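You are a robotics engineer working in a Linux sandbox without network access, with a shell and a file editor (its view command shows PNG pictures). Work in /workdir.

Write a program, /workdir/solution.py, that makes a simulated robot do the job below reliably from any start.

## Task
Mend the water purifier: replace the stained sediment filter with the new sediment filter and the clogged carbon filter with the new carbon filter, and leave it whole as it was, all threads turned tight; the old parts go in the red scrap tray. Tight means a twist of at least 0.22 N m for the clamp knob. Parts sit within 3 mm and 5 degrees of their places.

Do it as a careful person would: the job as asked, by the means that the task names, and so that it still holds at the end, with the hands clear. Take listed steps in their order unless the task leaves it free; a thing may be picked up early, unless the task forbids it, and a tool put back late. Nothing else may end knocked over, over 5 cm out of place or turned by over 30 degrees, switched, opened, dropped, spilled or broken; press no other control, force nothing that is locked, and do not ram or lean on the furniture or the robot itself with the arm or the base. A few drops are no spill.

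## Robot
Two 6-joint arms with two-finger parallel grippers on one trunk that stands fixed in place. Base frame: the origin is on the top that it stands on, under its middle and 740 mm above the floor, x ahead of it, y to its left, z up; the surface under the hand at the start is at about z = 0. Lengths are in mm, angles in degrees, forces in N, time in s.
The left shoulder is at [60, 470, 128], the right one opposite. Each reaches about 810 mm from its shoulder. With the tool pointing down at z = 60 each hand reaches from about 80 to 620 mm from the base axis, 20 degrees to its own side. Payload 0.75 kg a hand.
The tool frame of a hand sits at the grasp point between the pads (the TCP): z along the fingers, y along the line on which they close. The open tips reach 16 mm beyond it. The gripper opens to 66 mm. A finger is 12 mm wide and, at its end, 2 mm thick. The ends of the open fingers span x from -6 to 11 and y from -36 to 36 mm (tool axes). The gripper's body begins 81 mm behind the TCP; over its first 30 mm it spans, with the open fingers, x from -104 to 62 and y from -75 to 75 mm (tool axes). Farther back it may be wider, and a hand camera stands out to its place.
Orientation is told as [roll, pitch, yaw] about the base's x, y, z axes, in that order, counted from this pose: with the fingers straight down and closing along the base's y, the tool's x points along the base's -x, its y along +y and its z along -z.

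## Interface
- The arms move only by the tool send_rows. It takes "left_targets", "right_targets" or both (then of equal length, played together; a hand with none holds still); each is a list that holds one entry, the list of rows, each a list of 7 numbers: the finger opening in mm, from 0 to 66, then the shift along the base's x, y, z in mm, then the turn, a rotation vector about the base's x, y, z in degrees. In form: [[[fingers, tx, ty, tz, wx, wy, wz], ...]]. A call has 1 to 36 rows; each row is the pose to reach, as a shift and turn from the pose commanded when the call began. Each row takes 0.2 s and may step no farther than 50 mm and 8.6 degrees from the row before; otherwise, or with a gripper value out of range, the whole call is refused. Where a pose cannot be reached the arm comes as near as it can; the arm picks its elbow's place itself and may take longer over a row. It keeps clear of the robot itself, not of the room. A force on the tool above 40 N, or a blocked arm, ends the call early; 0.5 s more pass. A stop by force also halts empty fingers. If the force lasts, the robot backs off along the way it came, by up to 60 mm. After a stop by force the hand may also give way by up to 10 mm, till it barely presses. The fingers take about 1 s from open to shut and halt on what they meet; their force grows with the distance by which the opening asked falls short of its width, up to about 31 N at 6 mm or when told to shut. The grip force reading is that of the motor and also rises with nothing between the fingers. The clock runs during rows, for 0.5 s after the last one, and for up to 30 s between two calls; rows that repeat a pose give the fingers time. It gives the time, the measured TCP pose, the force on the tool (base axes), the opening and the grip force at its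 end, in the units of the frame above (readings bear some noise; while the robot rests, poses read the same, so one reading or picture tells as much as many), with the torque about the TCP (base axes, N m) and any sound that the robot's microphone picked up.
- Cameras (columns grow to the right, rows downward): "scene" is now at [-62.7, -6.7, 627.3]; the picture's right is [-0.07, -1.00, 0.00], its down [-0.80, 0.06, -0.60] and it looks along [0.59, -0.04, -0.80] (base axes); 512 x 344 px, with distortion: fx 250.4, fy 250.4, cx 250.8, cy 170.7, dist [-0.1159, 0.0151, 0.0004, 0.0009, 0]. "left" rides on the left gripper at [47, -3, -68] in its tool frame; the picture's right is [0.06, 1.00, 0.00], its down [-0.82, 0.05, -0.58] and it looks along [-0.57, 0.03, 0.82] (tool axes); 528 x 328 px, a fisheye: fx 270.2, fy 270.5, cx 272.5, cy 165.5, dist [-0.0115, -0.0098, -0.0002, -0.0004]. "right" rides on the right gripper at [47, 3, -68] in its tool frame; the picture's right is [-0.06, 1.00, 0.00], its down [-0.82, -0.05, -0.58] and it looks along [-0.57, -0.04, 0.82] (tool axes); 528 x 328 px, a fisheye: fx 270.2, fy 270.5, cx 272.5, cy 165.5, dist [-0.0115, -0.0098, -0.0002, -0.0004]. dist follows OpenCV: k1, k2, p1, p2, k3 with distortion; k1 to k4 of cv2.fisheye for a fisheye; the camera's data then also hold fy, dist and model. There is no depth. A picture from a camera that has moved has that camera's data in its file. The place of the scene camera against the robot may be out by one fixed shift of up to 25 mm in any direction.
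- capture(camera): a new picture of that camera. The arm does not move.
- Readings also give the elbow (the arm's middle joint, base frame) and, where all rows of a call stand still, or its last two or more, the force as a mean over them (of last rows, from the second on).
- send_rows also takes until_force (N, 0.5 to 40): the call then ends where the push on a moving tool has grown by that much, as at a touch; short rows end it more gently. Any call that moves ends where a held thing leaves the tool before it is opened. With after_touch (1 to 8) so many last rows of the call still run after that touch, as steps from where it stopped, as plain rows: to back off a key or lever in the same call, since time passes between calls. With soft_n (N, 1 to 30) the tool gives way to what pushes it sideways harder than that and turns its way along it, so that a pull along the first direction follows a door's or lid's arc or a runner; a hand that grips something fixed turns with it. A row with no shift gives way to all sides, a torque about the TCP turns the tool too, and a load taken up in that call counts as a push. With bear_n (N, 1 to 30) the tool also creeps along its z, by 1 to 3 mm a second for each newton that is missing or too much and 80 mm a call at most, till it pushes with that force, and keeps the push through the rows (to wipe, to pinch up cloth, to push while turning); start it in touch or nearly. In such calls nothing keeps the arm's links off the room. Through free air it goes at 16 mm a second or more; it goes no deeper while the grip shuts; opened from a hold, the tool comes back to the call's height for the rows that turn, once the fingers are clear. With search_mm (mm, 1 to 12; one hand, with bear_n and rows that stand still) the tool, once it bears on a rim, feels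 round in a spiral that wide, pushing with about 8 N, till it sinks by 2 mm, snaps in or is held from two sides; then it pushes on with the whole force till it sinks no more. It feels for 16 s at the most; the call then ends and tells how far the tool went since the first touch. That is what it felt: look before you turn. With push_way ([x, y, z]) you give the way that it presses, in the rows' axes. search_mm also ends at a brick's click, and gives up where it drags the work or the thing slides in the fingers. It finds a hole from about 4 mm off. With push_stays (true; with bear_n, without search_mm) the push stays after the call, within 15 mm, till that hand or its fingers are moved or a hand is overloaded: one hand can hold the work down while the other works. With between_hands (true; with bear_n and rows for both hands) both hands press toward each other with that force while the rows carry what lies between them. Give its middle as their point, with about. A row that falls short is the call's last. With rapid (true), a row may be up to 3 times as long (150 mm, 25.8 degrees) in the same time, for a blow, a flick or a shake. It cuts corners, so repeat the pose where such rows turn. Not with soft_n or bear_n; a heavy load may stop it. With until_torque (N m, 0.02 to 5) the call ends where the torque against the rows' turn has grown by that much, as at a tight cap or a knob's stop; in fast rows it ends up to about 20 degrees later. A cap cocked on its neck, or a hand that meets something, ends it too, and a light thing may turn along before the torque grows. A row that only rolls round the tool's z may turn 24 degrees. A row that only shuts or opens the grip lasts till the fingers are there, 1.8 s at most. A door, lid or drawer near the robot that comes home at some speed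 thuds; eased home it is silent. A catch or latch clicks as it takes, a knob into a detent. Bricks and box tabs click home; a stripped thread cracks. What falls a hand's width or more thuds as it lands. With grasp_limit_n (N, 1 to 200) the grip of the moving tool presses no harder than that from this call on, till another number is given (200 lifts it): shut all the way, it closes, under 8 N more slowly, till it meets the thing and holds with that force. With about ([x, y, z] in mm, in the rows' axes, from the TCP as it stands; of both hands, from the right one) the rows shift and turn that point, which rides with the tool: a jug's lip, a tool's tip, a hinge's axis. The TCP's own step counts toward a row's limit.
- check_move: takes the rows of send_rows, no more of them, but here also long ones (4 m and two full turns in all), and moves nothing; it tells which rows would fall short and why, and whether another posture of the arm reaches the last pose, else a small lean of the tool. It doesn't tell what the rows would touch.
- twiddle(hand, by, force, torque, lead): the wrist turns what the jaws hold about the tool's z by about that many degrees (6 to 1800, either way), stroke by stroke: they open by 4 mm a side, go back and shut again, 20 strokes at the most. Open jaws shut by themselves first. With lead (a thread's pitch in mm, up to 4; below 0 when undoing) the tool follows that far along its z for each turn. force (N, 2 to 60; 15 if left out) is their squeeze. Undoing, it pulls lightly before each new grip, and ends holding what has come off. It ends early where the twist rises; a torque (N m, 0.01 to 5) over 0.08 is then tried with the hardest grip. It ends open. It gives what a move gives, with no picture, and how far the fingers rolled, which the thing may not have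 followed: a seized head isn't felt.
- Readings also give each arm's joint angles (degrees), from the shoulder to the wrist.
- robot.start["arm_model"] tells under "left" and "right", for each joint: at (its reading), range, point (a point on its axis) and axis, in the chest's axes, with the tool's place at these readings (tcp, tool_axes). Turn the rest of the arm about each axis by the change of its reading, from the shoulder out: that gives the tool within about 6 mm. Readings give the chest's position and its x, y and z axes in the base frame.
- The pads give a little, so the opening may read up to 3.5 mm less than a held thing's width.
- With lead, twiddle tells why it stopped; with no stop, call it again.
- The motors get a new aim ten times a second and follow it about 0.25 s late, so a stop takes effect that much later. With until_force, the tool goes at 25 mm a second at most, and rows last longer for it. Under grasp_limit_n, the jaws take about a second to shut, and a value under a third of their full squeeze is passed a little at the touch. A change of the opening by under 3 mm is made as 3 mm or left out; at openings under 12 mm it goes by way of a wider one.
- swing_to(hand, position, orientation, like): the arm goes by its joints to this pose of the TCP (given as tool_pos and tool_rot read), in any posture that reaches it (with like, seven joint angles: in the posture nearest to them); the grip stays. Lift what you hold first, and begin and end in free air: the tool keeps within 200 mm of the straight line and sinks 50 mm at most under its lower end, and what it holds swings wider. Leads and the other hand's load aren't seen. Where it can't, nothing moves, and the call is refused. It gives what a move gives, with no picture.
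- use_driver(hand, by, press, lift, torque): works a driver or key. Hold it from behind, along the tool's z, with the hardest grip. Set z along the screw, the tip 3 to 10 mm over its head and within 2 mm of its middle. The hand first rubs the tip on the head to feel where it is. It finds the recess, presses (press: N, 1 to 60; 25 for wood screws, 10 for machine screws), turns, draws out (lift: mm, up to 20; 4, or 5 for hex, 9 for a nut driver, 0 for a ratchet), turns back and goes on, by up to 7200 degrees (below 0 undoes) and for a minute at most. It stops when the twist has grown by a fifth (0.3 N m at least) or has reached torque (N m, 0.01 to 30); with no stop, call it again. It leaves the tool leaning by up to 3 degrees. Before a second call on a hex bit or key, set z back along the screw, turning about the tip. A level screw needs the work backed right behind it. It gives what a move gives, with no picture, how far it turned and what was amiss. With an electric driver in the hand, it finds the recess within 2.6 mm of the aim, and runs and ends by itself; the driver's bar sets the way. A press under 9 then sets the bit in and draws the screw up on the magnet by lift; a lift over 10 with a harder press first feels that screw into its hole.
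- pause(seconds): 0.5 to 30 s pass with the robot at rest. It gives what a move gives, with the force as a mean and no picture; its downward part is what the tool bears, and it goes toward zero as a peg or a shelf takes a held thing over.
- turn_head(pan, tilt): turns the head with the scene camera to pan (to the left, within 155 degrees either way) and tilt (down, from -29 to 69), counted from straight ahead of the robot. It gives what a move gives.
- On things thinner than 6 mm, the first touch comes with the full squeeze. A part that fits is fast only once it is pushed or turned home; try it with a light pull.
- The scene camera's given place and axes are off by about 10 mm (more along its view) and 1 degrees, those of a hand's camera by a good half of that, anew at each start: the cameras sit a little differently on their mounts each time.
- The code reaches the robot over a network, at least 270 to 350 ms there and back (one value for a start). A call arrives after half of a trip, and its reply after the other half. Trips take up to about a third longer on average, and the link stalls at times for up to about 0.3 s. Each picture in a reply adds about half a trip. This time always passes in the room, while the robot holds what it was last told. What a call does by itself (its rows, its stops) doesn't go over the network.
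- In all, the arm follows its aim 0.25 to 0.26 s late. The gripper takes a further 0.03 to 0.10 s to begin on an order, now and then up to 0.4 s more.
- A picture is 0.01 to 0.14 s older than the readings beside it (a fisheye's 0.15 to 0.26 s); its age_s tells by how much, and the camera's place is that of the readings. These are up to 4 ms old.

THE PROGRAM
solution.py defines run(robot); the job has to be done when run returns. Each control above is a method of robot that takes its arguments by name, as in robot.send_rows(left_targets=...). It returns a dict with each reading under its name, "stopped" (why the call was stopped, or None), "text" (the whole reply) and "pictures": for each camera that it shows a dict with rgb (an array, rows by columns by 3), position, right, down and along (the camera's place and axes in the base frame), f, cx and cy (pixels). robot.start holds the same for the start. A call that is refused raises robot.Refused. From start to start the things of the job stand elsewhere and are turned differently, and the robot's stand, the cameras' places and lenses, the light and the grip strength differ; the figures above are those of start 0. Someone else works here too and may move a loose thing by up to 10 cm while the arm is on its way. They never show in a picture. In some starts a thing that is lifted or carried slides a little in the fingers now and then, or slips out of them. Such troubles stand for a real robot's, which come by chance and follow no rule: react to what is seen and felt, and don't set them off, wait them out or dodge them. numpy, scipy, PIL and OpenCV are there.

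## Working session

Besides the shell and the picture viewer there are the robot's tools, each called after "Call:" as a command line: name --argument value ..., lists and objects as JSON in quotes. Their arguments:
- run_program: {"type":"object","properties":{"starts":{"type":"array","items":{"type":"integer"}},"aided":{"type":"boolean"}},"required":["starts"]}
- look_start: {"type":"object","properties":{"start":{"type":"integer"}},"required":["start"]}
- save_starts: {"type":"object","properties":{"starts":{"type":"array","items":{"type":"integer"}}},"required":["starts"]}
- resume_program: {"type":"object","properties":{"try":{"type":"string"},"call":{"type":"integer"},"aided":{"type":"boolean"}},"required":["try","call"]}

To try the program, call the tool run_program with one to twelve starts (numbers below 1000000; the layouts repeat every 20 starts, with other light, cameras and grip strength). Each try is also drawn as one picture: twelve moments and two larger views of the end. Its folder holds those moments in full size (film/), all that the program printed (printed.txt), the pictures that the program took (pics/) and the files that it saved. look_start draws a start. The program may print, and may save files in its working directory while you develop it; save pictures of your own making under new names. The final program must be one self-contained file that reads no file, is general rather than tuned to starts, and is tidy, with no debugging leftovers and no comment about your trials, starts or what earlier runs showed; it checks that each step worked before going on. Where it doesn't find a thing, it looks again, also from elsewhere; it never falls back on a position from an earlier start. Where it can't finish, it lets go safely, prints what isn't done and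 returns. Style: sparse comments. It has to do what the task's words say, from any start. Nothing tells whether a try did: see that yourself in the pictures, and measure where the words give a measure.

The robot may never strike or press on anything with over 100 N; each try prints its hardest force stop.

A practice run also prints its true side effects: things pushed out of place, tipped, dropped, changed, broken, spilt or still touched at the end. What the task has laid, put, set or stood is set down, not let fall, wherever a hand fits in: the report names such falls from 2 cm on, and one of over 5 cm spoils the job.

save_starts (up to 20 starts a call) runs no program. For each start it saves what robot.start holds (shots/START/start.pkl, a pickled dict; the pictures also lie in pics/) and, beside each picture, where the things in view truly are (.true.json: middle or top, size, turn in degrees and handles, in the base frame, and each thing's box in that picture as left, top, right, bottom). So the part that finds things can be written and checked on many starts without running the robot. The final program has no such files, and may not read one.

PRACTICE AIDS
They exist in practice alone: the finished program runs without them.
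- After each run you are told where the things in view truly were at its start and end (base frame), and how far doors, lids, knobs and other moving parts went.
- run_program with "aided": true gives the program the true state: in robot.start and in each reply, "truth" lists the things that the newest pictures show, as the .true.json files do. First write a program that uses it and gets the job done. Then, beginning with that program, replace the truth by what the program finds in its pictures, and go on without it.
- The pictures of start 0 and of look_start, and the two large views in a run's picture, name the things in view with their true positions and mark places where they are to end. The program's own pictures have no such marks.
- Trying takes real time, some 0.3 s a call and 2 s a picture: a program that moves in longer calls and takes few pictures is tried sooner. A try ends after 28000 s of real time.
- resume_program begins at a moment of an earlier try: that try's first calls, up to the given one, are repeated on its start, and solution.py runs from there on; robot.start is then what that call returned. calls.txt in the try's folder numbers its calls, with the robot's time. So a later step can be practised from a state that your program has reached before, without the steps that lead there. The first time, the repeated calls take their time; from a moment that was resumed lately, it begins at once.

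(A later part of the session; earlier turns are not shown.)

```bash
cd /workdir && cat dev/p6_job.py
```

```text
# ---------------------------------------------------------------- the table

class Table:
    """What stands where, and how the hands move things about."""

    def __init__(self, robot):
        self.robot = robot
        readings = dict(robot.start)
        self.hands = {name: Hand(robot, name, readings) for name in SHOULDER}
        self.purifier = Thing('purifier', CLOSED_BODY)
        self.standing, self.reserved, self.seats = [self.purifier], [], {}
        self.scene_shift, self.gaze, self.before = np.zeros(3), (0, 0), None

    # ------------------------------------------------------------ finding things

    def scene(self):
        picture = Picture(self.robot.capture(camera='scene')['pictures']['scene'])
        picture.pose = shifted(picture.pose, self.scene_shift)
        return picture

    def face(self, pan, tilt):
        if norm(np.subtract(self.gaze, (pan, tilt))) > 0.1:
            self.robot.turn_head(pan=float(pan), tilt=float(tilt))
            self.gaze = pan, tilt

    def spot(self, picture, thing, radius, lift=0):
        """Search the scene camera's picture for a thing. Gives its pose, or None."""
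        T, share, tint = locate(picture, thing.model, inv(picture.pose), thing.pose, radius, lift, 180, 1)
        if share < 0.45 or tint < 0.4:
            return None
        T, eye = picture.pose @ T, picture.pose[:3, 3]
        top = apply(T, Z * thing.model.height)
        level = eye + (top - eye) * (thing.pose[2, 3] + thing.model.height - eye[2]) / (top[2] - eye[2])
        turn = wrap(yaw_of(T) - yaw_of(thing.pose), thing.model.period or 1)
        thing.pose = upright(*level[:2], thing.pose[2, 3], yaw_of(thing.pose) + turn)
        thing.views = {}
        return T

    def find(self, thing, radius=130):
        """Look for a thing with the scene camera, from several directions if need be."""
        self.clear()
        pan = np.clip(heading(thing.pose[:2, 3] + [60, 0]), -70, 70)
        for turn, reach in ((None, radius), ((pan, 62), radius), ((pan / 2, 50), 480), ((35, 62), 480), ((-35, 62), 480)):
            if turn:
                self.face(*turn)
            if self.spot(self.scene(), thing, reach) is not None:
                return
        thing.astray = thing in self.seats
        raise Trouble(f'the {thing.name} is not to be seen')

    def view(self, hand, point, distance):
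        """Bring a hand's camera over a point; farther off, if something is in the way."""
        self.clear(hand)
        while self.room(apply(hand.viewpoint(point, distance), hull(66))) < self.leeway:
            distance += 15
        hand.opening = 66
        hand.travel(hand.viewpoint(point, distance), self.headroom(hand))

    def sight(self, hand, thing):
        """Go and look at a thing from some way off; find it anew if it is not there."""
        hand.recall(self.purifier if thing.astray else thing)
        for distance in (190, 230, 160, 190):
            expected = thing.summit
            self.view(hand, expected, distance + 0.8 * thing.own.radius * thing.astray)
            found = hand.look(thing, 55, 15, 8)
            if found and norm(thing.summit - expected) < 45:
                return
            if not found and not thing.astray:
                self.find(thing)
        thing.astray = thing in self.seats
        raise Trouble(f'the {hand.name} hand cannot make out the {thing.name}')

    def nearest(self, point):
        return min(self.hands.values(), key=lambda hand: norm(point - SHOULDER[hand.name]))

    def overview(self):
        self.clear()
        self.face(0, 62)
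        return self.scene()

    def search(self, thing):
        """Find a stray thing, however it lies. Look where the scene has changed, where it was lost and behind the purifier."""
        self.forget(thing)
        search, lost, purifier = Search(self, thing), thing.summit, self.purifier.pose[:3, 3]
        picture = self.overview()
        for view in (picture.changes(self.before or picture), picture):
            search.add(view, inv(picture.pose), lost, 460, 0)
        lost[2] = max(top * (gap < 1) for gap, top in self.gaps(lost)) + 30
        behind = purifier + 125 * unit((purifier - picture.pose[:3, 3]) * [1, 1, 0])
        visited = []
        for _ in range(6):
            first, *others = (thing.own.summit(lead.pose) for lead in search.leads)
            sure = search.leads[0].credit > 1.2 or search.leads[0].support > 0.3
            points = [first] if sure else [first, lost, behind, *others[:6]]
            points = [point for point in points if all(norm(point - other) > 55 for other in visited)]
            if not points:
                break
            visited.append(points[0])
            hand = self.nearest(points[0])
            hand.recall(self.purifier)
            self.view(hand, points[0], 180 + thing.own.radius)
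            search.add(hand.picture(), hand.mount @ inv(hand.pose), points[0], 80, 22)
        leads = [lead for lead in search.leads if lead.support > 0 and lead.worth > 0.15]
        if not leads:
            raise Trouble(f'the {thing.name} is not to be found')
        T = search.way_up(leads[0].pose)
        thing.pose = shifted(T, Z * thing.own.sunk(T))

    # ------------------------------------------------------------ room

    @property
    def leeway(self):
        """How far to keep off the known things; a stray one may lie on them."""
        return 75 if any(thing.astray for thing in self.seats) else 25

    def headroom(self, hand):
        """The TCP's height at which the hand and its load pass over everything."""
        return (hand.grasp[2, 3] if hand.held else 16) + self.purifier.model.height + self.leeway

    def clear(self, but=None):
        for hand in self.hands.values():
            rest = np.array([250, hand.side * 400, 300])
            if hand is not but and norm(hand.pose[:3, 3] - rest) > 40:
                R = rot(-Z * bearing(hand.name, hand.pose[:3, 3])) @ hand.pose[:3, :3] if hand.held else DOWN
                hand.travel(pose(rest, rot(Z * bearing(hand.name, rest)) @ R), self.headroom(hand))

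    def gaps(self, points, but=None, solid=False):
        """For each solid on the table, the points' level distances from it and the height of its top."""
        for thing in self.standing:
            shapes = [(thing.pose, shape) for shape in thing.own.shapes if thing is not but]
            shapes += [(thing.pose @ at, shape) for part, at in thing.parts.items() if part is not but for shape in part.own.shapes]
            for T, shape in shapes:
                if shape.solid or not solid:
                    yield np.maximum(shape.gap(apply(inv(T), points)), 0), T[2, 3] + shape.z1

    def room(self, points, but=None):
        return np.min([np.hypot(gap, np.maximum(points[..., 2] - top, 0)).min(-1) for gap, top in self.gaps(points, but)], 0)

    def costs(self, hand, thing, tools):
        """How awkward it is to hold a thing in each of these tool poses. Over AWKWARD it cannot be done."""
        outside = hull(thing.top.opening)
        points = outside @ tools[:, :3, :3].transpose(0, 2, 1) + tools[:, None, :3, 3]
        room = np.minimum(self.room(points, thing), off_robot(points))
        angles = np.array([joints(hand.name, T) for T in tools])
        spin = np.abs([spin_of(hand.name, T) for T in tools])
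        lean = np.degrees(np.arccos(np.clip(-tools[:, 2, 2], -1, 1)))
        faults = [5 * (3 - room), 3 * (np.minimum(0.15 * norm(outside - PAD, axis=1), 12) - points[..., 2]).max(1),
                  np.maximum(JOINT_RANGE[0] - angles, angles - JOINT_RANGE[1]).max(1), lean - 55, (spin - 75) / 20,
                  [SLACK - slack(hand.name, shifted(T, Z * 30)) for T in tools]]
        return np.maximum(20 - room, 0) + 0.08 * spin + 0.4 * lean + 3 * np.maximum(faults, 0).sum(0)

    def hold_costs(self, hand, thing, place, grip=None):
        tools = place @ (grip or thing.top).holds
        return self.costs(hand, thing, tools.reshape(-1, 4, 4)).reshape(tools.shape[:2])

    def turn_costs(self, thing):
        """A round thing may be set down turned by any of TURNS; a square one by quarters, but rather not."""
        return np.where(YAWS % 90, np.inf, 6 * (YAWS > 0)) if thing.own.period else 0 * YAWS

    def choose(self, hand, thing, goal):
        """The best way to take a thing, as (cost, grip, tool pose in its frame): as it has fallen, or so as to suit a goal."""
        grip = thing.fallen if goal is None else thing.top
        costs = self.hold_costs(hand, thing, self.pose_of(thing), grip)
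        if goal is not None:
            there = self.hold_costs(hand, thing, goal)
            there = np.min([np.roll(there, -i, 0) + cost for i, cost in enumerate(self.turn_costs(thing))], 0)
            costs = 0.85 * np.maximum(costs, there) + 0.15 * np.minimum(costs, there)
        return costs.min(), grip, grip.holds[np.unravel_index(costs.argmin(), costs.shape)]

    def facing(self, hand, place):
        """The turn with which the held thing is best brought to a place."""
        return TURNS[np.argmin(self.costs(hand, hand.held, place @ TURNS @ inv(hand.grasp)) + self.turn_costs(hand.held))]

    def best_hand(self, thing, place):
        return min(self.hands.values(), key=lambda hand: self.hold_costs(hand, thing, place).min())

    def free_places(self, thing, hands):
        """Places on the table near the robot and in reach of these hands, and their merits; the roomiest first."""
        ways = circle(1, 0, 36)[:, :2]
        outlines = [apply(other.pose, other.own.corners) for other in self.standing + self.reserved if other is not thing]
        outlines += [shape.corners() for shape in ROBOT]
        bounds = [(outline[:, :2] @ ways.T).max(0) for outline in outlines]
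        places = np.array([(x, y) for x in range(20, 360, 10) for y in range(-400, 401, 10)], float)
        reach = np.array([norm(places - SHOULDER[hand.name][:2], axis=1) for hand in hands])
        strain = np.interp(reach, [120, 240, 560, 610, 900], [120, 0, 0, 12, 600]).sum(0) + 0.03 * places[:, 0]
        if len(set(hands)) > 1:
            strain += np.maximum(150 - norm(places, axis=1), 0)
        spans = [(apply(turn, thing.own.shapes[0].corners())[:, :2] @ ways.T).min(0) for turn in TURNS]
        room = np.array([np.min([(places @ ways.T + span - bound).max(1) for bound in bounds], 0) for span in spans])
        merits = np.minimum(room, (45 if thing.own.period else 60) + room / 10) - strain - 1000 * (room < 10)
        if room.max() < 10:
            raise Trouble(f'there is no room to put the {thing.name} down')
        ranks = np.unique(np.geomspace(1, 6000, 900).astype(int))
        turns, spots = np.unravel_index(np.argsort(-merits, None)[ranks], merits.shape)
        return np.array([upright(*places[i], 0, YAWS[k]) for k, i in zip(turns, spots)]), merits[turns, spots]

    def carry(self, hand, target):
        """Take the load to a tool pose, low over the table but clear of all that stands on it."""
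        start, outside = hand.pose, hand.outside
        shares = np.linspace(0, 1, 31)
        straight = np.array([between(hand.name, start, target, s) for s in shares])
        aside = unit(np.cross(Z, (target - start)[:3, 3]))
        routes = []
        for bulge in range(-180, 181, 30):
            way = straight.copy()
            way[:, :3, 3] = (way[:, :3, 3] + np.outer(np.sin(np.pi * shares), aside * bulge)) * [1, 1, 0]
            points = outside @ way[:, :3, :3].transpose(0, 2, 1) + way[:, None, :3, 3]
            ground = np.max([top * (gap < 20) for gap, top in self.gaps(points)], 0)
            floor = (ground + 20 - points[..., 2]).max(1)
            floor[[0, -1]] = np.maximum(floor[[0, -1]], [start[2, 3], target[2, 3]])
            run = np.cumsum([0, *norm(np.diff(way[:, :3, 3], axis=0), axis=1)])
            way[:, 2, 3] = (floor - 1.3 * np.abs(run[:, None] - run)).max(1)
            trespass = np.maximum(35 - off_robot(points), 0)
            trespass += np.maximum(way[:, 0, 3] - max(start[0, 3], target[0, 3]) - 15, 0) + np.maximum(-way[:, 0, 3], 0)
            trespass += [max(SLACK / 2 - slack(hand.name, T), 0) / 4 for T in way]
            routes.append((run[-1] * (100 + (way[:, 2, 3] + points[..., 2].min(1)).mean()) / 100 + 2 * trespass.sum(), way))
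        way = min(routes, key=lambda route: route[0])[1]
        hand.go(target, 30, via=[hand.reachable(T) for T in way])

    # ------------------------------------------------------------ taking and putting

    def host(self, thing):
        return next((other for other in self.standing if thing in other.parts), thing)

    def pose_of(self, thing):
        host = self.host(thing)
        return host.pose @ host.parts.get(thing, np.eye(4))

    def close_in(self, hand, thing, grip, hold):
        """Bring the open fingers round a thing, measuring on the way."""
        target = lambda: self.pose_of(thing) @ hold
        hand.grip, hand.opening = grip, grip.opening
        first = target() @ pose(-Z * (grip.over + 28))
        hand.go(first, 20, via=[hand.reachable(shifted(first, Z * np.clip(hand.pose[2, 3] - first[2, 3], 0, 60)))])
        for _ in range(4):
            if not hand.look(self.host(thing), 18, 8, 5):
                raise Trouble(f'the {thing.name} is not where it was seen')
            if grip.width < 15:  # a wall leaves the fingers room enough, and cannot be measured from nearer
                return hand.settle(target(), 2, 2, step=10)
            above = target() @ pose(-Z * (grip.over + 15))
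            if norm(difference(above, hand.pose)[:2]) < 2.5:
                break
            hand.settle(above, 1.5, 2)
        for _ in range(4):
            hand.settle(target(), 1.1, 3, step=8)
            if not hand.look(self.host(thing), 6, 4, 2):
                raise Trouble(f'the {thing.name} is not where it was seen')
            if norm((target() - hand.pose)[:2, 3]) < 2.4 and abs((target() - hand.pose)[2, 3]) < 4.4:
                return
        raise Trouble(f'the {hand.name} hand does not get to the {thing.name}')

    def seize(self, hand, thing, hold):
        hand.fingers(0)
        if abs(hand.width - hand.grip.width) > 4.5:
            raise Trouble(f'the fingers did not close on the {thing.name}')
        thing.pose = self.pose_of(thing)
        grasp = inv(hand.pose) @ thing.pose
        hand.held, hand.grasp = thing, shifted(grasp, -Y * apply(grasp @ hold, PAD)[1])
        self.forget(thing)

    def forget(self, thing):
        self.host(thing).parts.pop(thing, None)
        self.standing = [other for other in self.standing if other is not thing]
        thing.views = {}

    def lift(self, hand, by):
        hand.go(shifted(hand.pose, Z * by), 7)

    def set_down(self, hand, place):
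        thing = hand.held
        self.carry(hand, shifted(place, Z * 30) @ inv(hand.grasp))
        hand.inspect()
        hand.go(shifted(place, Z * 16) @ inv(hand.grasp), 8)
        before, left = np.inf, self.bear(hand, place, 11)
        while before - left > 1.5 and left > -15:
            before, left = left, self.bear(hand, place, 6)
        if left > 15:
            raise Trouble(f'the {thing.name} does not come down')
        T = hand.pose @ hand.grasp
        hand.rise += place[2, 3] - T[2, 3]
        thing.pose, thing.astray = upright(*T[:2, 3], place[2, 3], yaw_of(T)), hand.grip is thing.fallen
        self.standing.append(thing)
        hand.release()
        hand.look(thing)

    def park(self, hand, *others):
        """Set the load down on a free place, where the other hands can reach it too."""
        places, merits = self.free_places(hand.held, [hand, *others])
        places = places @ hand.held.own.stance(np.zeros(3), hand.grip.lean)
        self.set_down(hand, places[np.argmax(merits - self.costs(hand, hand.held, places @ inv(hand.grasp)))])

    def pick(self, hand, thing, goal):
        """Take a thing up in a way that suits the place where it is to go."""
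        self.sight(hand, self.host(thing))
        cost, grip, hold = self.choose(hand, thing, goal)
        if cost > AWKWARD:
            raise Trouble(f'the {hand.name} hand has no way to take the {thing.name}')
        self.close_in(hand, thing, grip, hold)
        self.seize(hand, thing, hold)
        self.extract(hand)

    def extract(self, hand):
        """Lift the load clear of where it stands; a filter is also drawn out from among the others."""
        foot = (hand.pose @ hand.grasp - self.purifier.pose)[:3, 3]
        inside = norm(foot[:2]) < 70
        self.lift(hand, hand.held.depth if inside else 24)
        if inside and foot[2] < 70:
            hand.go(shifted(hand.pose, foot * [0.8, 0.8, 0]), 15)

    def put_aside(self, hand, thing, *others):
        self.pick(hand, thing, self.free_places(thing, [hand, *others])[0][0])
        self.park(hand, *others)

    def fetch(self, hand, thing, goal):
        """Get a thing into a hand that is to bring it to the goal. If it stands badly for that, it is moved first."""
        other = self.best_hand(thing, self.pose_of(thing))
        apart = max(self.hold_costs(other, thing, self.pose_of(thing)).min(), self.hold_costs(hand, thing, goal).min())
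        if self.choose(hand, thing, goal)[0] > min(apart + (14 if thing.own.period else 6), AWKWARD):
            self.put_aside(other, thing, hand)
        self.pick(hand, thing, goal)

    def bear(self, hand, seat, rows, force=3, stir=0.0, twist=0.0, **options):
        """Let the load sink onto what is under it, stirring and twisting it if asked. Gives its height over the seat."""
        start = hand.pose
        middle = (start @ hand.grasp)[:3, 3]
        path = []
        for i in range(rows):
            size = np.sin(np.pi * (i + 1) / rows)
            aside = rot(Z * 55 * i) @ X * stir * size
            path.append(shifted(turned(rot(Z * twist * size * np.sin(0.6 * i)), middle) @ start, aside))
        hand.send(path, bear_n=force, push_way=[0, 0, -1], **options)
        return (hand.pose @ hand.grasp)[2, 3] - seat[2, 3]

    def sink(self, hand, seat, rim):
        """Ease the load down into its seat. If it misses the way in, it stops rim above it. Tells whether it went home."""
        left = (hand.pose @ hand.grasp)[2, 3] - seat[2, 3]
        left, searched = self.bear(hand, seat, min(int(left / 2.2) + 3, 30)), False
        for _ in range(5):
            if left < min(rim / 2, 4):
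                return True
            before, left = left, self.bear(hand, seat, 20, 5, 2.5, 4 if left < 12 and hand.held.own.period else 0)
            if before - left < 1.5 and left > min(rim / 2, 4):
                if searched or left < rim - 4:
                    return False
                left, searched = self.bear(hand, seat, 3, 4, search_mm=6), True
                hand.send([hand.pose] * 6, soft_n=2)
        return False


    # ------------------------------------------------------------ mishaps

    def hand_over(self, giver):
        """Pass a thing that is held as it has fallen to the other hand, which takes it by its top. Gives that hand."""
        thing, taker = giver.held, self.hands[OTHER[giver.name]]
        if giver.grip is SIDE_GRIP:
            offer = pose(R=pointing(-90 * giver.side, 40))
        else:
            offer = pose(R=align(-Z, -giver.side * Y) @ DOWN)
            offer = pose(R=align((offer @ giver.grasp)[:3, 2], offer[:3, 2], 0.5)) @ offer
        self.carry(giver, shifted(offer, MEETING - apply(offer @ giver.grasp, thing.own.middle)))
        thing.pose = giver.pose @ giver.grasp
        target = holding(apply(thing.pose, Z * thing.contact), heading(-thing.pose[:3, 2]), 66)
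        hold = inv(thing.pose) @ target
        taker.recall(self.purifier)
        taker.go(target @ pose(-Z * 110))
        if not any(taker.look(thing, radius, 25, 15) for radius in (22, 55)):
            raise Trouble(f'the {taker.name} hand cannot make out the {thing.name}')
        self.close_in(taker, thing, thing.top, hold)
        self.seize(taker, thing, hold)
        giver.release()
        self.clear(taker)
        return taker

    def rescue(self, thing):
        """Stand a stray thing on a free place. A filter may stand on either end."""
        ends = thing.own.ends(thing.pose) if thing.fallen is SIDE_GRIP else [thing.pose]
        options = []
        for hand, thing.pose in itertools.product(self.hands.values(), ends):
            for goal in (self.free_places(thing, [hand])[0][0], None):
                options.append((self.choose(hand, thing, goal)[0], hand, thing.pose, goal))
        _, hand, thing.pose, goal = min(options, key=lambda option: option[0])
        self.pick(hand, thing, goal)
        self.park(self.hand_over(hand) if goal is None else hand)

    def free_hands(self):
        """Draw the empty hands back, and put down what the others hold."""
        for hand in sorted(self.hands.values(), key=lambda hand: bool(hand.held)):
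            if hand.held:
                self.extract(hand)
                self.park(hand)
            elif hand.grip:
                hand.release()
            self.clear(self.hands[OTHER[hand.name]])
```

```bash
cd /workdir && cat dev/p7_steps.py
```

```text
# ---------------------------------------------------------------- the job

class Job(Table):
    def __init__(self, robot):
        super().__init__(robot)
        self.cover = Thing('cover', COVER, 68, 34, 62, (0, 90, 115, 140, 164, 180), under_grip((70.5, 0, 24), 7, 60, 44))
        self.knob = Thing('clamp knob', KNOB, 9, 34, 30, (0, 90, 180), under_grip((0, 0, 13), 34, 13, 40))
        self.head = Thing('filter head', HEAD, 22, 40, 66, (0, 166, 180), under_grip((38, 38, 4), 55, 10, 24))
        self.old = {'sediment': Thing('stained sediment filter', filter_model('brown'), 78, 44, 32),
                    'carbon': Thing('clogged carbon filter', filter_model('soot'), 78, 44, 32)}
        self.new = {'sediment': Thing('new sediment filter', filter_model('white'), 78, 44, 32),
                    'carbon': Thing('new carbon filter', filter_model('blue'), 78, 44, 32)}
        self.scrap = Thing('scrap tray', tray_model('red', 30))
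        self.spares = Thing('spares tray', tray_model('purple', 13))
        self.seats = {self.head: pose(HEAD_SEAT), self.knob: pose(KNOB_SEAT), self.cover: pose(COVER_SEAT)}
        self.purifier.parts = dict(self.seats)
        self.seats.update({filters[kind]: pose(SOCKETS[kind]) for filters in (self.old, self.new) for kind in filters})
        self.standing += [self.scrap, self.spares, *self.new.values()]
        self.surveyed = self.oriented = self.tight = False

    def survey(self):
        """Find everything. What a hand's camera shows of the purifier corrects the scene camera's place."""
        purifier = self.purifier
        self.clear()
        for hand in self.hands.values():
            hand.calibrate()
        self.find(purifier, 480)
        self.near, self.far = sorted(self.hands.values(), key=lambda hand: norm(purifier.pose[:3, 3] - SHOULDER[hand.name]))
        self.sight(self.near, purifier)
        self.clear()
        seen = self.spot(self.scene(), copy.copy(purifier), 70, 40)
        if seen is None or norm((purifier.pose - seen)[:3, 3] + self.scene_shift) > 55:
            raise Trouble('the cameras disagree about the purifier')
        self.scene_shift += (purifier.pose - seen)[:3, 3]
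        for thing in (self.scrap, self.spares):
            self.find(thing, 480)
        for thing in self.new.values():
            thing.pose = shifted(self.spares.pose, Z * 4)
            self.find(thing)
        self.head.pose = self.free_places(self.head, [self.near])[0][0]
        self.reserved, self.surveyed = [self.head], True

    def remove_cover(self):
        self.put_aside(self.far, self.cover)

    def at_knob(self, hand, spin):
        """The tool pose round the knob, finger tips just over the head, with the wrist rolled by spin."""
        point = apply(self.purifier.pose, (KNOB_SEAT + self.purifier.parts[self.knob][:3, 3]) / 2 + Z * self.knob.contact)
        yaw = bearing(hand.name, point)
        return pose(point, pointing(yaw, hand.tilt_for(point + Z * 10, yaw))) @ pose(-Z * PAD[2], rot(Z * spin))

    def knob_height(self, hand):
        """Measure the knob's lift off its seat, against the head."""
        picture, seat = hand.picture(), self.purifier.parts[self.knob]
        if not any(hand.look(self.purifier, *search, picture) for search in ((6, 4, 2), (18, 8, 12))):
            raise Trouble('the clamp knob cannot be made out')
        camera = hand.mount @ inv(hand.pose)
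        guesses = [camera @ self.purifier.pose @ seat @ pose(Z * dz) for dz in (0, -2.5, 2.5)]
        T = max((refine(picture, KNOB.edges, G, G, [1, 1, 5, 0.1, 0.1, 0.01]) for G in guesses), key=lambda fit: fit[1])[0]
        return (inv(camera @ self.purifier.pose) @ T)[2, 3] - KNOB_SEAT[2]

    def take_knob(self, hand, spin):
        """Roll the open hand to spin and shut it on the knob. Gives the knob's lift off its seat."""
        hand.roll(hand.pose, spin - hand.spin)
        for _ in range(6):
            height = self.knob_height(hand)
            if (np.abs(difference(self.at_knob(hand, spin), hand.pose)[:3]) > [1.8, 1.8, 4.8]).any():
                hand.settle(self.at_knob(hand, spin), 1.1, 3, step=6)
                continue
            hand.fingers(0)
            if abs(hand.width - self.knob.top.width) < 3:
                hand.grasp = inv(hand.pose) @ self.pose_of(self.knob)
                return height
            hand.fingers(52)
            hand.go(shifted(hand.pose, Z * 4))
        raise Trouble('the fingers do not close on the clamp knob')

    def reach_knob(self, hand):
        self.sight(hand, self.purifier)
        point = apply(self.pose_of(self.knob), Z * self.knob.contact)
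        yaw = bearing(hand.name, point)
        hold = inv(self.pose_of(self.knob)) @ holding(point, yaw, hand.tilt_for(point + Z * 45, yaw))
        self.close_in(hand, self.knob, self.knob.top, hold)

    def unscrew(self):
        hand, parts = self.near, self.purifier.parts
        self.reach_knob(hand)
        for _ in range(14):
            height = (self.take_knob(hand, SWEEP / 2) + parts[self.knob][2, 3] - KNOB_SEAT[2]) / 2
            off = height > THREAD - 1 and self.comes_off(hand)
            if not off:
                hand.roll(hand.pose, -SWEEP, STROKE)
                parts[self.knob] = pose(KNOB_SEAT + Z * min(height + STROKE, THREAD))
                off = height + STROKE > THREAD - 0.5 and self.comes_off(hand)
            if off:
                hand.roll(hand.pose, -hand.spin)
                return self.park(hand)
            hand.fingers(52)
        raise Trouble('the clamp knob does not come off')

    def comes_off(self, hand):
        """Pull lightly at the knob, and lift it off if it follows."""
        start, seat, hand.held = hand.pose, self.purifier.parts.pop(self.knob), self.knob
        hand.send([start] * 11, bear_n=2, push_way=[0, 0, 1])
        picture = hand.picture()
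        hand.inspect(picture)
        hand.look(self.purifier, 8, 14, 4, picture)
        gap = (hand.pose @ hand.grasp)[2, 3] - KNOB_SEAT[2]
        if gap > THREAD + 4:
            self.lift(hand, max(34 - gap, 1))
            return True
        hand.go(start, 3)
        hand.held, self.purifier.parts[self.knob] = None, seat
        return False

    def remove_head(self):
        self.reserved = []
        self.put_aside(self.near, self.head)

    def orient(self):
        """Tell by the filters' colours which way round the open purifier stands."""
        hand, purifier = self.near, self.purifier
        purifier.own, purifier.parts = OPEN_BODY, {old: self.seats[old] for old in self.old.values()}
        hand.recall(purifier)
        hand.travel(hand.viewpoint(apply(purifier.pose, Z * 126), 200), self.headroom(hand))
        picture, camera = hand.picture(), hand.mount @ inv(hand.pose)
        turns = [pose(R=rot(Z * yaw)) for yaw in (0, 90, 180, 270)]
        fits = [locate(picture, purifier.model, camera, purifier.pose @ turn, 20, 8, 5, 4) for turn in turns]
        turn = turns[np.argmax([fit.share + fit.tint for fit in fits])]
        purifier.pose, purifier.views = purifier.pose @ turn, {}
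        for part in (self.head, self.cover):
            self.seats[part] = inv(turn) @ self.seats[part]
        if not hand.look(purifier, 20, 8, 5, picture):
            raise Trouble('the open purifier cannot be made out')
        self.oriented = True

    def scrap_place(self, hand):
        """A corner of the scrap tray: the farthest one, or the one opposite what is already in it."""
        corners = [self.scrap.pose @ pose((x, y, 4)) for x in (-28, 28) for y in (-28, 28)]
        shunned = [self.pose_of(part)[:3, 3] for part in self.scrap.parts] or [SHOULDER[hand.name]]
        return max(corners, key=lambda corner: min(norm(corner[:3, 3] - at) for at in shunned))

    def discard(self, old):
        hand = self.best_hand(old, self.scrap.pose @ pose(Z * 4))
        self.fetch(hand, old, self.scrap_place(hand))
        hand.recall(self.scrap)
        for _ in range(3):
            place = self.scrap.pose @ pose(Z * 59)
            place = shifted(place, -(rot(Z * bearing(hand.name, place[:3, 3])) @ X) * 65)
            self.carry(hand, place @ self.facing(hand, place) @ inv(hand.grasp))
            if hand.look(self.scrap, 55, 0, 8):
                place = self.scrap_place(hand)
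                self.set_down(hand, place @ self.facing(hand, place))
                self.standing.remove(old)
                self.scrap.parts[old] = inv(self.scrap.pose) @ old.pose
                return
            self.find(self.scrap)
        raise Trouble('the scrap tray cannot be made out')

    def toward(self, hand, seat):
        """A function that gives the tool pose which holds the load some way off its seat."""
        hand.recall(self.purifier)
        turn = self.facing(hand, self.purifier.pose @ seat)
        return lambda by: self.purifier.pose @ shifted(seat, by) @ turn @ inv(hand.grasp)

    def line_up(self, hand, at, height):
        """Hold the load at a height over its seat, measuring both."""
        for _ in range(4):
            hand.settle(at(Z * height), 0.8, 2, step=12)
            picture = hand.picture()
            hand.inspect(picture)
            if not hand.look(self.purifier, 8, 5, 3, picture):
                raise Trouble('the purifier cannot be made out')
            if norm((at(Z * height) - hand.pose)[:2, 3]) < 1.2:
                break

    def insert(self, new):
        purifier, seat = self.purifier, self.seats[new]
        hand = self.best_hand(new, purifier.pose @ seat)
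        self.fetch(hand, new, purifier.pose @ seat)
        at = self.toward(hand, seat)
        self.carry(hand, at(seat[:3, 3] * [0.8, 0.8, 0] + Z * 34))
        if not hand.look(purifier, 25, 10, 6):
            raise Trouble('the purifier is not where it was seen')
        for _ in range(3):
            self.line_up(hand, at, 24)
            if self.sink(hand, purifier.pose @ seat, 12):
                purifier.parts[new] = seat
                hand.release()
                hand.look(purifier)
                return
        raise Trouble(f'the {new.name} does not go into its socket')

    def behold(self):
        """Measure the purifier by the scene camera. Gives the camera's direction and the purifier's pose in its frame."""
        self.clear()
        self.face(heading(self.purifier.pose[:2, 3] + [60, 0]), 55)
        picture = self.scene()
        seen = self.spot(picture, copy.copy(self.purifier), 40, 15)
        if seen is None:
            raise Trouble('the purifier is not where it was seen')
        return self.gaze, inv(picture.pose) @ seen

    def trace(self, view, part, guess, spread, hand=None):
        """Fit the head or the cover to the scene camera's picture. The poses are in the purifier's frame."""
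        gaze, camera = view
        self.face(*gaze)
        picture = self.scene()
        if hand:
            hide_hull(picture, apply(camera @ guess @ inv(hand.grasp), jaws(hand.width)))
        guess, edges = camera @ guess, (COVER_OUTLINE if part is self.cover else part.own).edges
        fits = [refine(picture, edges, T, guess, spread, (4, 3, 2, 2)) for _, T in slide(picture, edges, guess, 14, 4)]
        T, share, _ = max(fits, key=lambda fit: fit[1])
        if share < 0.45:
            raise Trouble(f'the {part.name} cannot be made out over the purifier')
        return inv(camera) @ T

    def guide(self, hand, view):
        """Place the purifier under a load that hides it from the hand's camera."""
        guess = inv(self.purifier.pose) @ hand.pose @ hand.grasp
        seen = self.trace(view, hand.held, guess, [12, 12, 0.8 if hand.held is self.cover else 0.1, 0.01, 0.01, 4], hand)
        hand.adopt(self.purifier, hand.grasp @ inv(seen))

    def work_in(self, hand, at, rim):
        """Lower the load past the rim of its seat, circling and twisting a little so that it finds the way in."""
        heights = np.interp(range(36), [0, 11], [(hand.pose - at(Z * 0))[2, 3], rim - 10])
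        sizes = np.sin(np.interp(range(36), [6, 35], [0, np.pi]))
        path = [at(Z * height + rot(Z * 40 * i) @ X * 4.5 * size) @ hand.grasp @ pose(R=rot(Z * 3 * size * np.sin(1.1 * i))) @ inv(hand.grasp)
                for i, (height, size) in enumerate(zip(heights, sizes))]
        hand.send(hand.shaken(path, np.interp(range(36), [29, 34], [0.7, 0])))

    def fit(self, hand, part, heights, rim):
        """Bring the head or the cover down onto the purifier, guided by the scene camera."""
        purifier, seat = self.purifier, self.seats[part]
        view = self.behold()
        self.fetch(hand, part, shifted(purifier.pose @ seat, Z * 52))
        hand.inspect()
        at = self.toward(hand, seat)
        self.carry(hand, at(Z * 68))
        for _ in range(4):
            hand.inspect()
            self.guide(hand, view)
            for height in heights:
                for _ in range(3):
                    hand.settle(at(Z * height), 0.8, 2, step=8)
                    self.guide(hand, view)
                    off = difference(at(Z * height) @ hand.grasp, hand.pose @ hand.grasp)
                    if norm(off[:2]) < 1.8 and norm(off[3:]) < 1.5:
                        break
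            self.work_in(hand, at, rim)
            if self.sink(hand, purifier.pose @ seat, rim) if part is self.head else self.bear(hand, purifier.pose @ seat, 5) < 2.8:
                part.pose, part.astray = purifier.pose @ seat, True
                hand.release()
                self.clear()
                play = 0.3 if part is self.head else 8
                off = difference(seat, self.trace(view, part, seat, [play, play, 4, 3, 3, 4]))
                if (np.abs(off) > [3.5, 3.5, 4, 2.5, 2.5, 4]).any():
                    raise Trouble(f'the {part.name} sits askew')
                purifier.parts[part], part.astray = seat, False
                return
            hand.go(at(Z * 60), 7)
        raise Trouble(f'the {part.name} does not go on')

    def fit_head(self):
        self.fit(self.near, self.head, [52], 40)
        self.purifier.own, self.purifier.parts = CLOSED_BODY, {self.head: self.purifier.parts[self.head]}

    def fit_cover(self):
        self.fit(self.far, self.cover, [52, 20], 7)

    def fit_knob(self):
        hand, purifier, seat = self.near, self.purifier, pose(KNOB_SEAT + Z * THREAD)
        self.fetch(hand, self.knob, purifier.pose @ seat)
        hand.inspect()
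        at = self.toward(hand, seat)
        self.carry(hand, at(Z * 30))
        if not hand.look(purifier, 25, 10, 6):
            raise Trouble('the purifier is not where it was seen')
        self.line_up(hand, at, 15)
        if not self.sink(hand, purifier.pose @ seat, 6.5):
            raise Trouble('the clamp knob does not go onto its rod')
        hand.held, purifier.parts[self.knob] = None, seat
        hand.fingers(52)

    def tighten(self):
        """Screw the knob down, then turn it on in small steps until its twist is well past tight."""
        hand, parts = self.near, self.purifier.parts
        if norm((hand.pose - self.at_knob(hand, 0))[:3, 3]) > 15:
            self.reach_knob(hand)
        twist = lambda: -hand.read('torque') @ hand.pose[:3, 2]
        running = [0.1]
        for _ in range(14):
            height = (self.take_knob(hand, -SWEEP / 2) + parts[self.knob][2, 3] - KNOB_SEAT[2]) / 2
            stopped = hand.roll(hand.pose, SWEEP, rate=20 if height > 2 else 12, bear_n=2, push_way=[0, 0, -1], until_torque=0.15)['stopped']
            height -= PITCH * (SWEEP / 2 + hand.spin) / 360
            parts[self.knob] = pose(KNOB_SEAT + Z * max(height, 0))
            if not stopped:
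                running.append(twist())
            while stopped and height < 2 and hand.spin < SWEEP / 2:
                if twist() > np.median(running) + TWIST:
                    self.tight = True
                    break
                hand.roll(hand.pose, 7)
            hand.fingers(52)
            if self.tight:
                self.lift(hand, 40)
                hand.roll(hand.pose, -hand.spin)
                hand.grip = None
                return
        raise Trouble('the clamp knob does not get tight')

    def steps(self):
        """The steps in their order: what each is to achieve, how it is done, and whether that is so now."""
        fitted = lambda part: part in self.purifier.parts
        aside = lambda part: part in self.standing
        yield 'find the parts', self.survey, lambda: self.surveyed
        yield 'take the cover off', self.remove_cover, lambda: aside(self.cover)
        yield 'unscrew the clamp knob', self.unscrew, lambda: aside(self.knob)
        yield 'take the filter head off', self.remove_head, lambda: aside(self.head)
        yield 'find the old filters', self.orient, lambda: self.oriented
        for old, new in zip(self.old.values(), self.new.values()):
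            yield f'scrap the {old.name}', functools.partial(self.discard, old), lambda old=old: old in self.scrap.parts
            yield f'fit the {new.name}', functools.partial(self.insert, new), functools.partial(fitted, new)
        yield 'put the filter head back', self.fit_head, lambda: fitted(self.head)
        yield 'put the clamp knob back', self.fit_knob, lambda: fitted(self.knob)
        yield 'tighten the clamp knob', self.tighten, lambda: self.tight
        yield 'put the cover back', self.fit_cover, lambda: fitted(self.cover)

    def recover(self):
        """After a mishap: free the hands, stand up what has fallen, and measure the purifier anew."""
        self.free_hands()
        for thing in filter(lambda thing: thing.astray, self.seats):
            self.search(thing)
            if thing is self.knob and lean_of(thing.pose) < 25 and norm((thing.pose - self.purifier.pose)[:3, 3] - KNOB_SEAT) < 22:
                self.purifier.parts[thing], thing.astray = pose(KNOB_SEAT + Z * THREAD), False  # back on its thread
            else:
                self.rescue(thing)
        if self.head in self.standing and not self.oriented:
            self.purifier.own, self.purifier.parts = STRIPPED_BODY, {}
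        if self.surveyed:
            self.sight(self.near, self.purifier)

    def attempt(self, what, step, done):
        """Try a step a few times, mending what went wrong in between. Tells whether it worked."""
        for number in range(6):
            try:
                if number:
                    self.recover()
                if not done():
                    if self.surveyed and not any(hand.grip for hand in self.hands.values()):
                        self.before = self.overview()
                    step()
                return True
            except (Trouble, ValueError, self.robot.Refused) as trouble:
                print(f'Trying to {what}: {trouble}.')
        return False

    def leave(self):
        for _ in range(3):
            try:
                return self.free_hands()
            except (Trouble, ValueError, self.robot.Refused) as trouble:
                print(f'Trying to free the hands: {trouble}.')

    def work(self):
        steps = list(self.steps())
        while steps and self.attempt(*steps[0]):
            steps.pop(0)
        self.leave()
        print('Not done: ' + '; '.join(what for what, *_ in steps) + '.' if steps else 'The purifier is mended.')


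def run(robot):
    Job(robot).work()
```

Call:
resume_program --try "runs/061_start66" --call 91 --aided true

```text
start 66: the program ran to its end; ended at 328 s after 26 calls; force stops 0; side effects: none; picture: runs/062_start66/film.png
truly, at the start (base frame, mm): water purifier middle [252.0, -22.0, 83.0], turned -125.0 degrees; new sediment filter middle [385.0, 326.0, 54.0], turned -81.0 degrees; new carbon filter middle [397.0, 255.0, 54.0], turned -81.0 degrees; purifier cover middle [268.0, 1.0, 164.0], turned -125.0 degrees; stained sediment filter middle [258.0, 53.0, 76.0], turned -125.0 degrees; clogged carbon filter middle [215.0, -9.0, 76.0], turned -125.0 degrees; scrap top [330.0, -288.0, 4.0], turned -113.0 degrees; red scrap tray middle [330.0, -288.0, 15.0], turned -113.0 degrees; purple spares tray middle [391.0, 291.0, 7.0], turned -81.0 degrees; purifier leaflet middle [612.0, 96.0, 133.0], turned -88.0 degrees
truly, at the end (base frame, mm): water purifier middle [252.0, -22.0, 83.0], turned -125.0 degrees; new sediment filter middle [385.0, 326.0, 54.0], turned -81.0 degrees; new carbon filter middle [397.0, 255.0, 54.0], turned -81.0 degrees; membrane filter middle [278.0, -52.0, 76.0], turned -125.0 degrees; mineral filter middle [321.0, 10.0, 76.0], turned -125.0 degrees; filter head middle [268.0, 1.0, 136.0], turned -125.0 degrees; purifier cover middle [20.0, 233.0, 39.0], turned 180.0 degrees; clamp knob middle [264.0, -176.0, 11.0], turned -111.0 degrees; stained sediment filter middle [258.0, 53.0, 76.0], turned -125.0 degrees; clogged carbon filter middle [215.0, -9.0, 76.0], turned -125.0 degrees; scrap top [330.0, -289.0, 4.0], turned -113.0 degrees; red scrap tray middle [330.0, -289.0, 15.0], turned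 -113.0 degrees; purple spares tray middle [391.0, 291.0, 7.0], turned -81.0 degrees; blue shorts middle [511.0, 528.0, 34.0], its own corners (two of the hem, then the upper outer ends) [[521.0, 574.0, 1.0], [392.0, 565.0, 1.0], [393.0, 460.0, 6.0], [541.0, 435.0, 2.0]], the middle of its top edge [435.0, 508.0, 1.0], 18% lying open
................................................................................................................................................................................................................................................................................................................................................................................................................................................................................................................................................................................................................................................................................................................................................................................................................................................................................................................................................................................................................................................................................................................................................................................................................................................................................................................................................................................................................................................................................................................................................................................................................................................................................................................................................................................................................................................................................................................................................................................................................................................................................................................................................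...................................................................................................................................................................................................................................................................................................................................................................................................................................................
```

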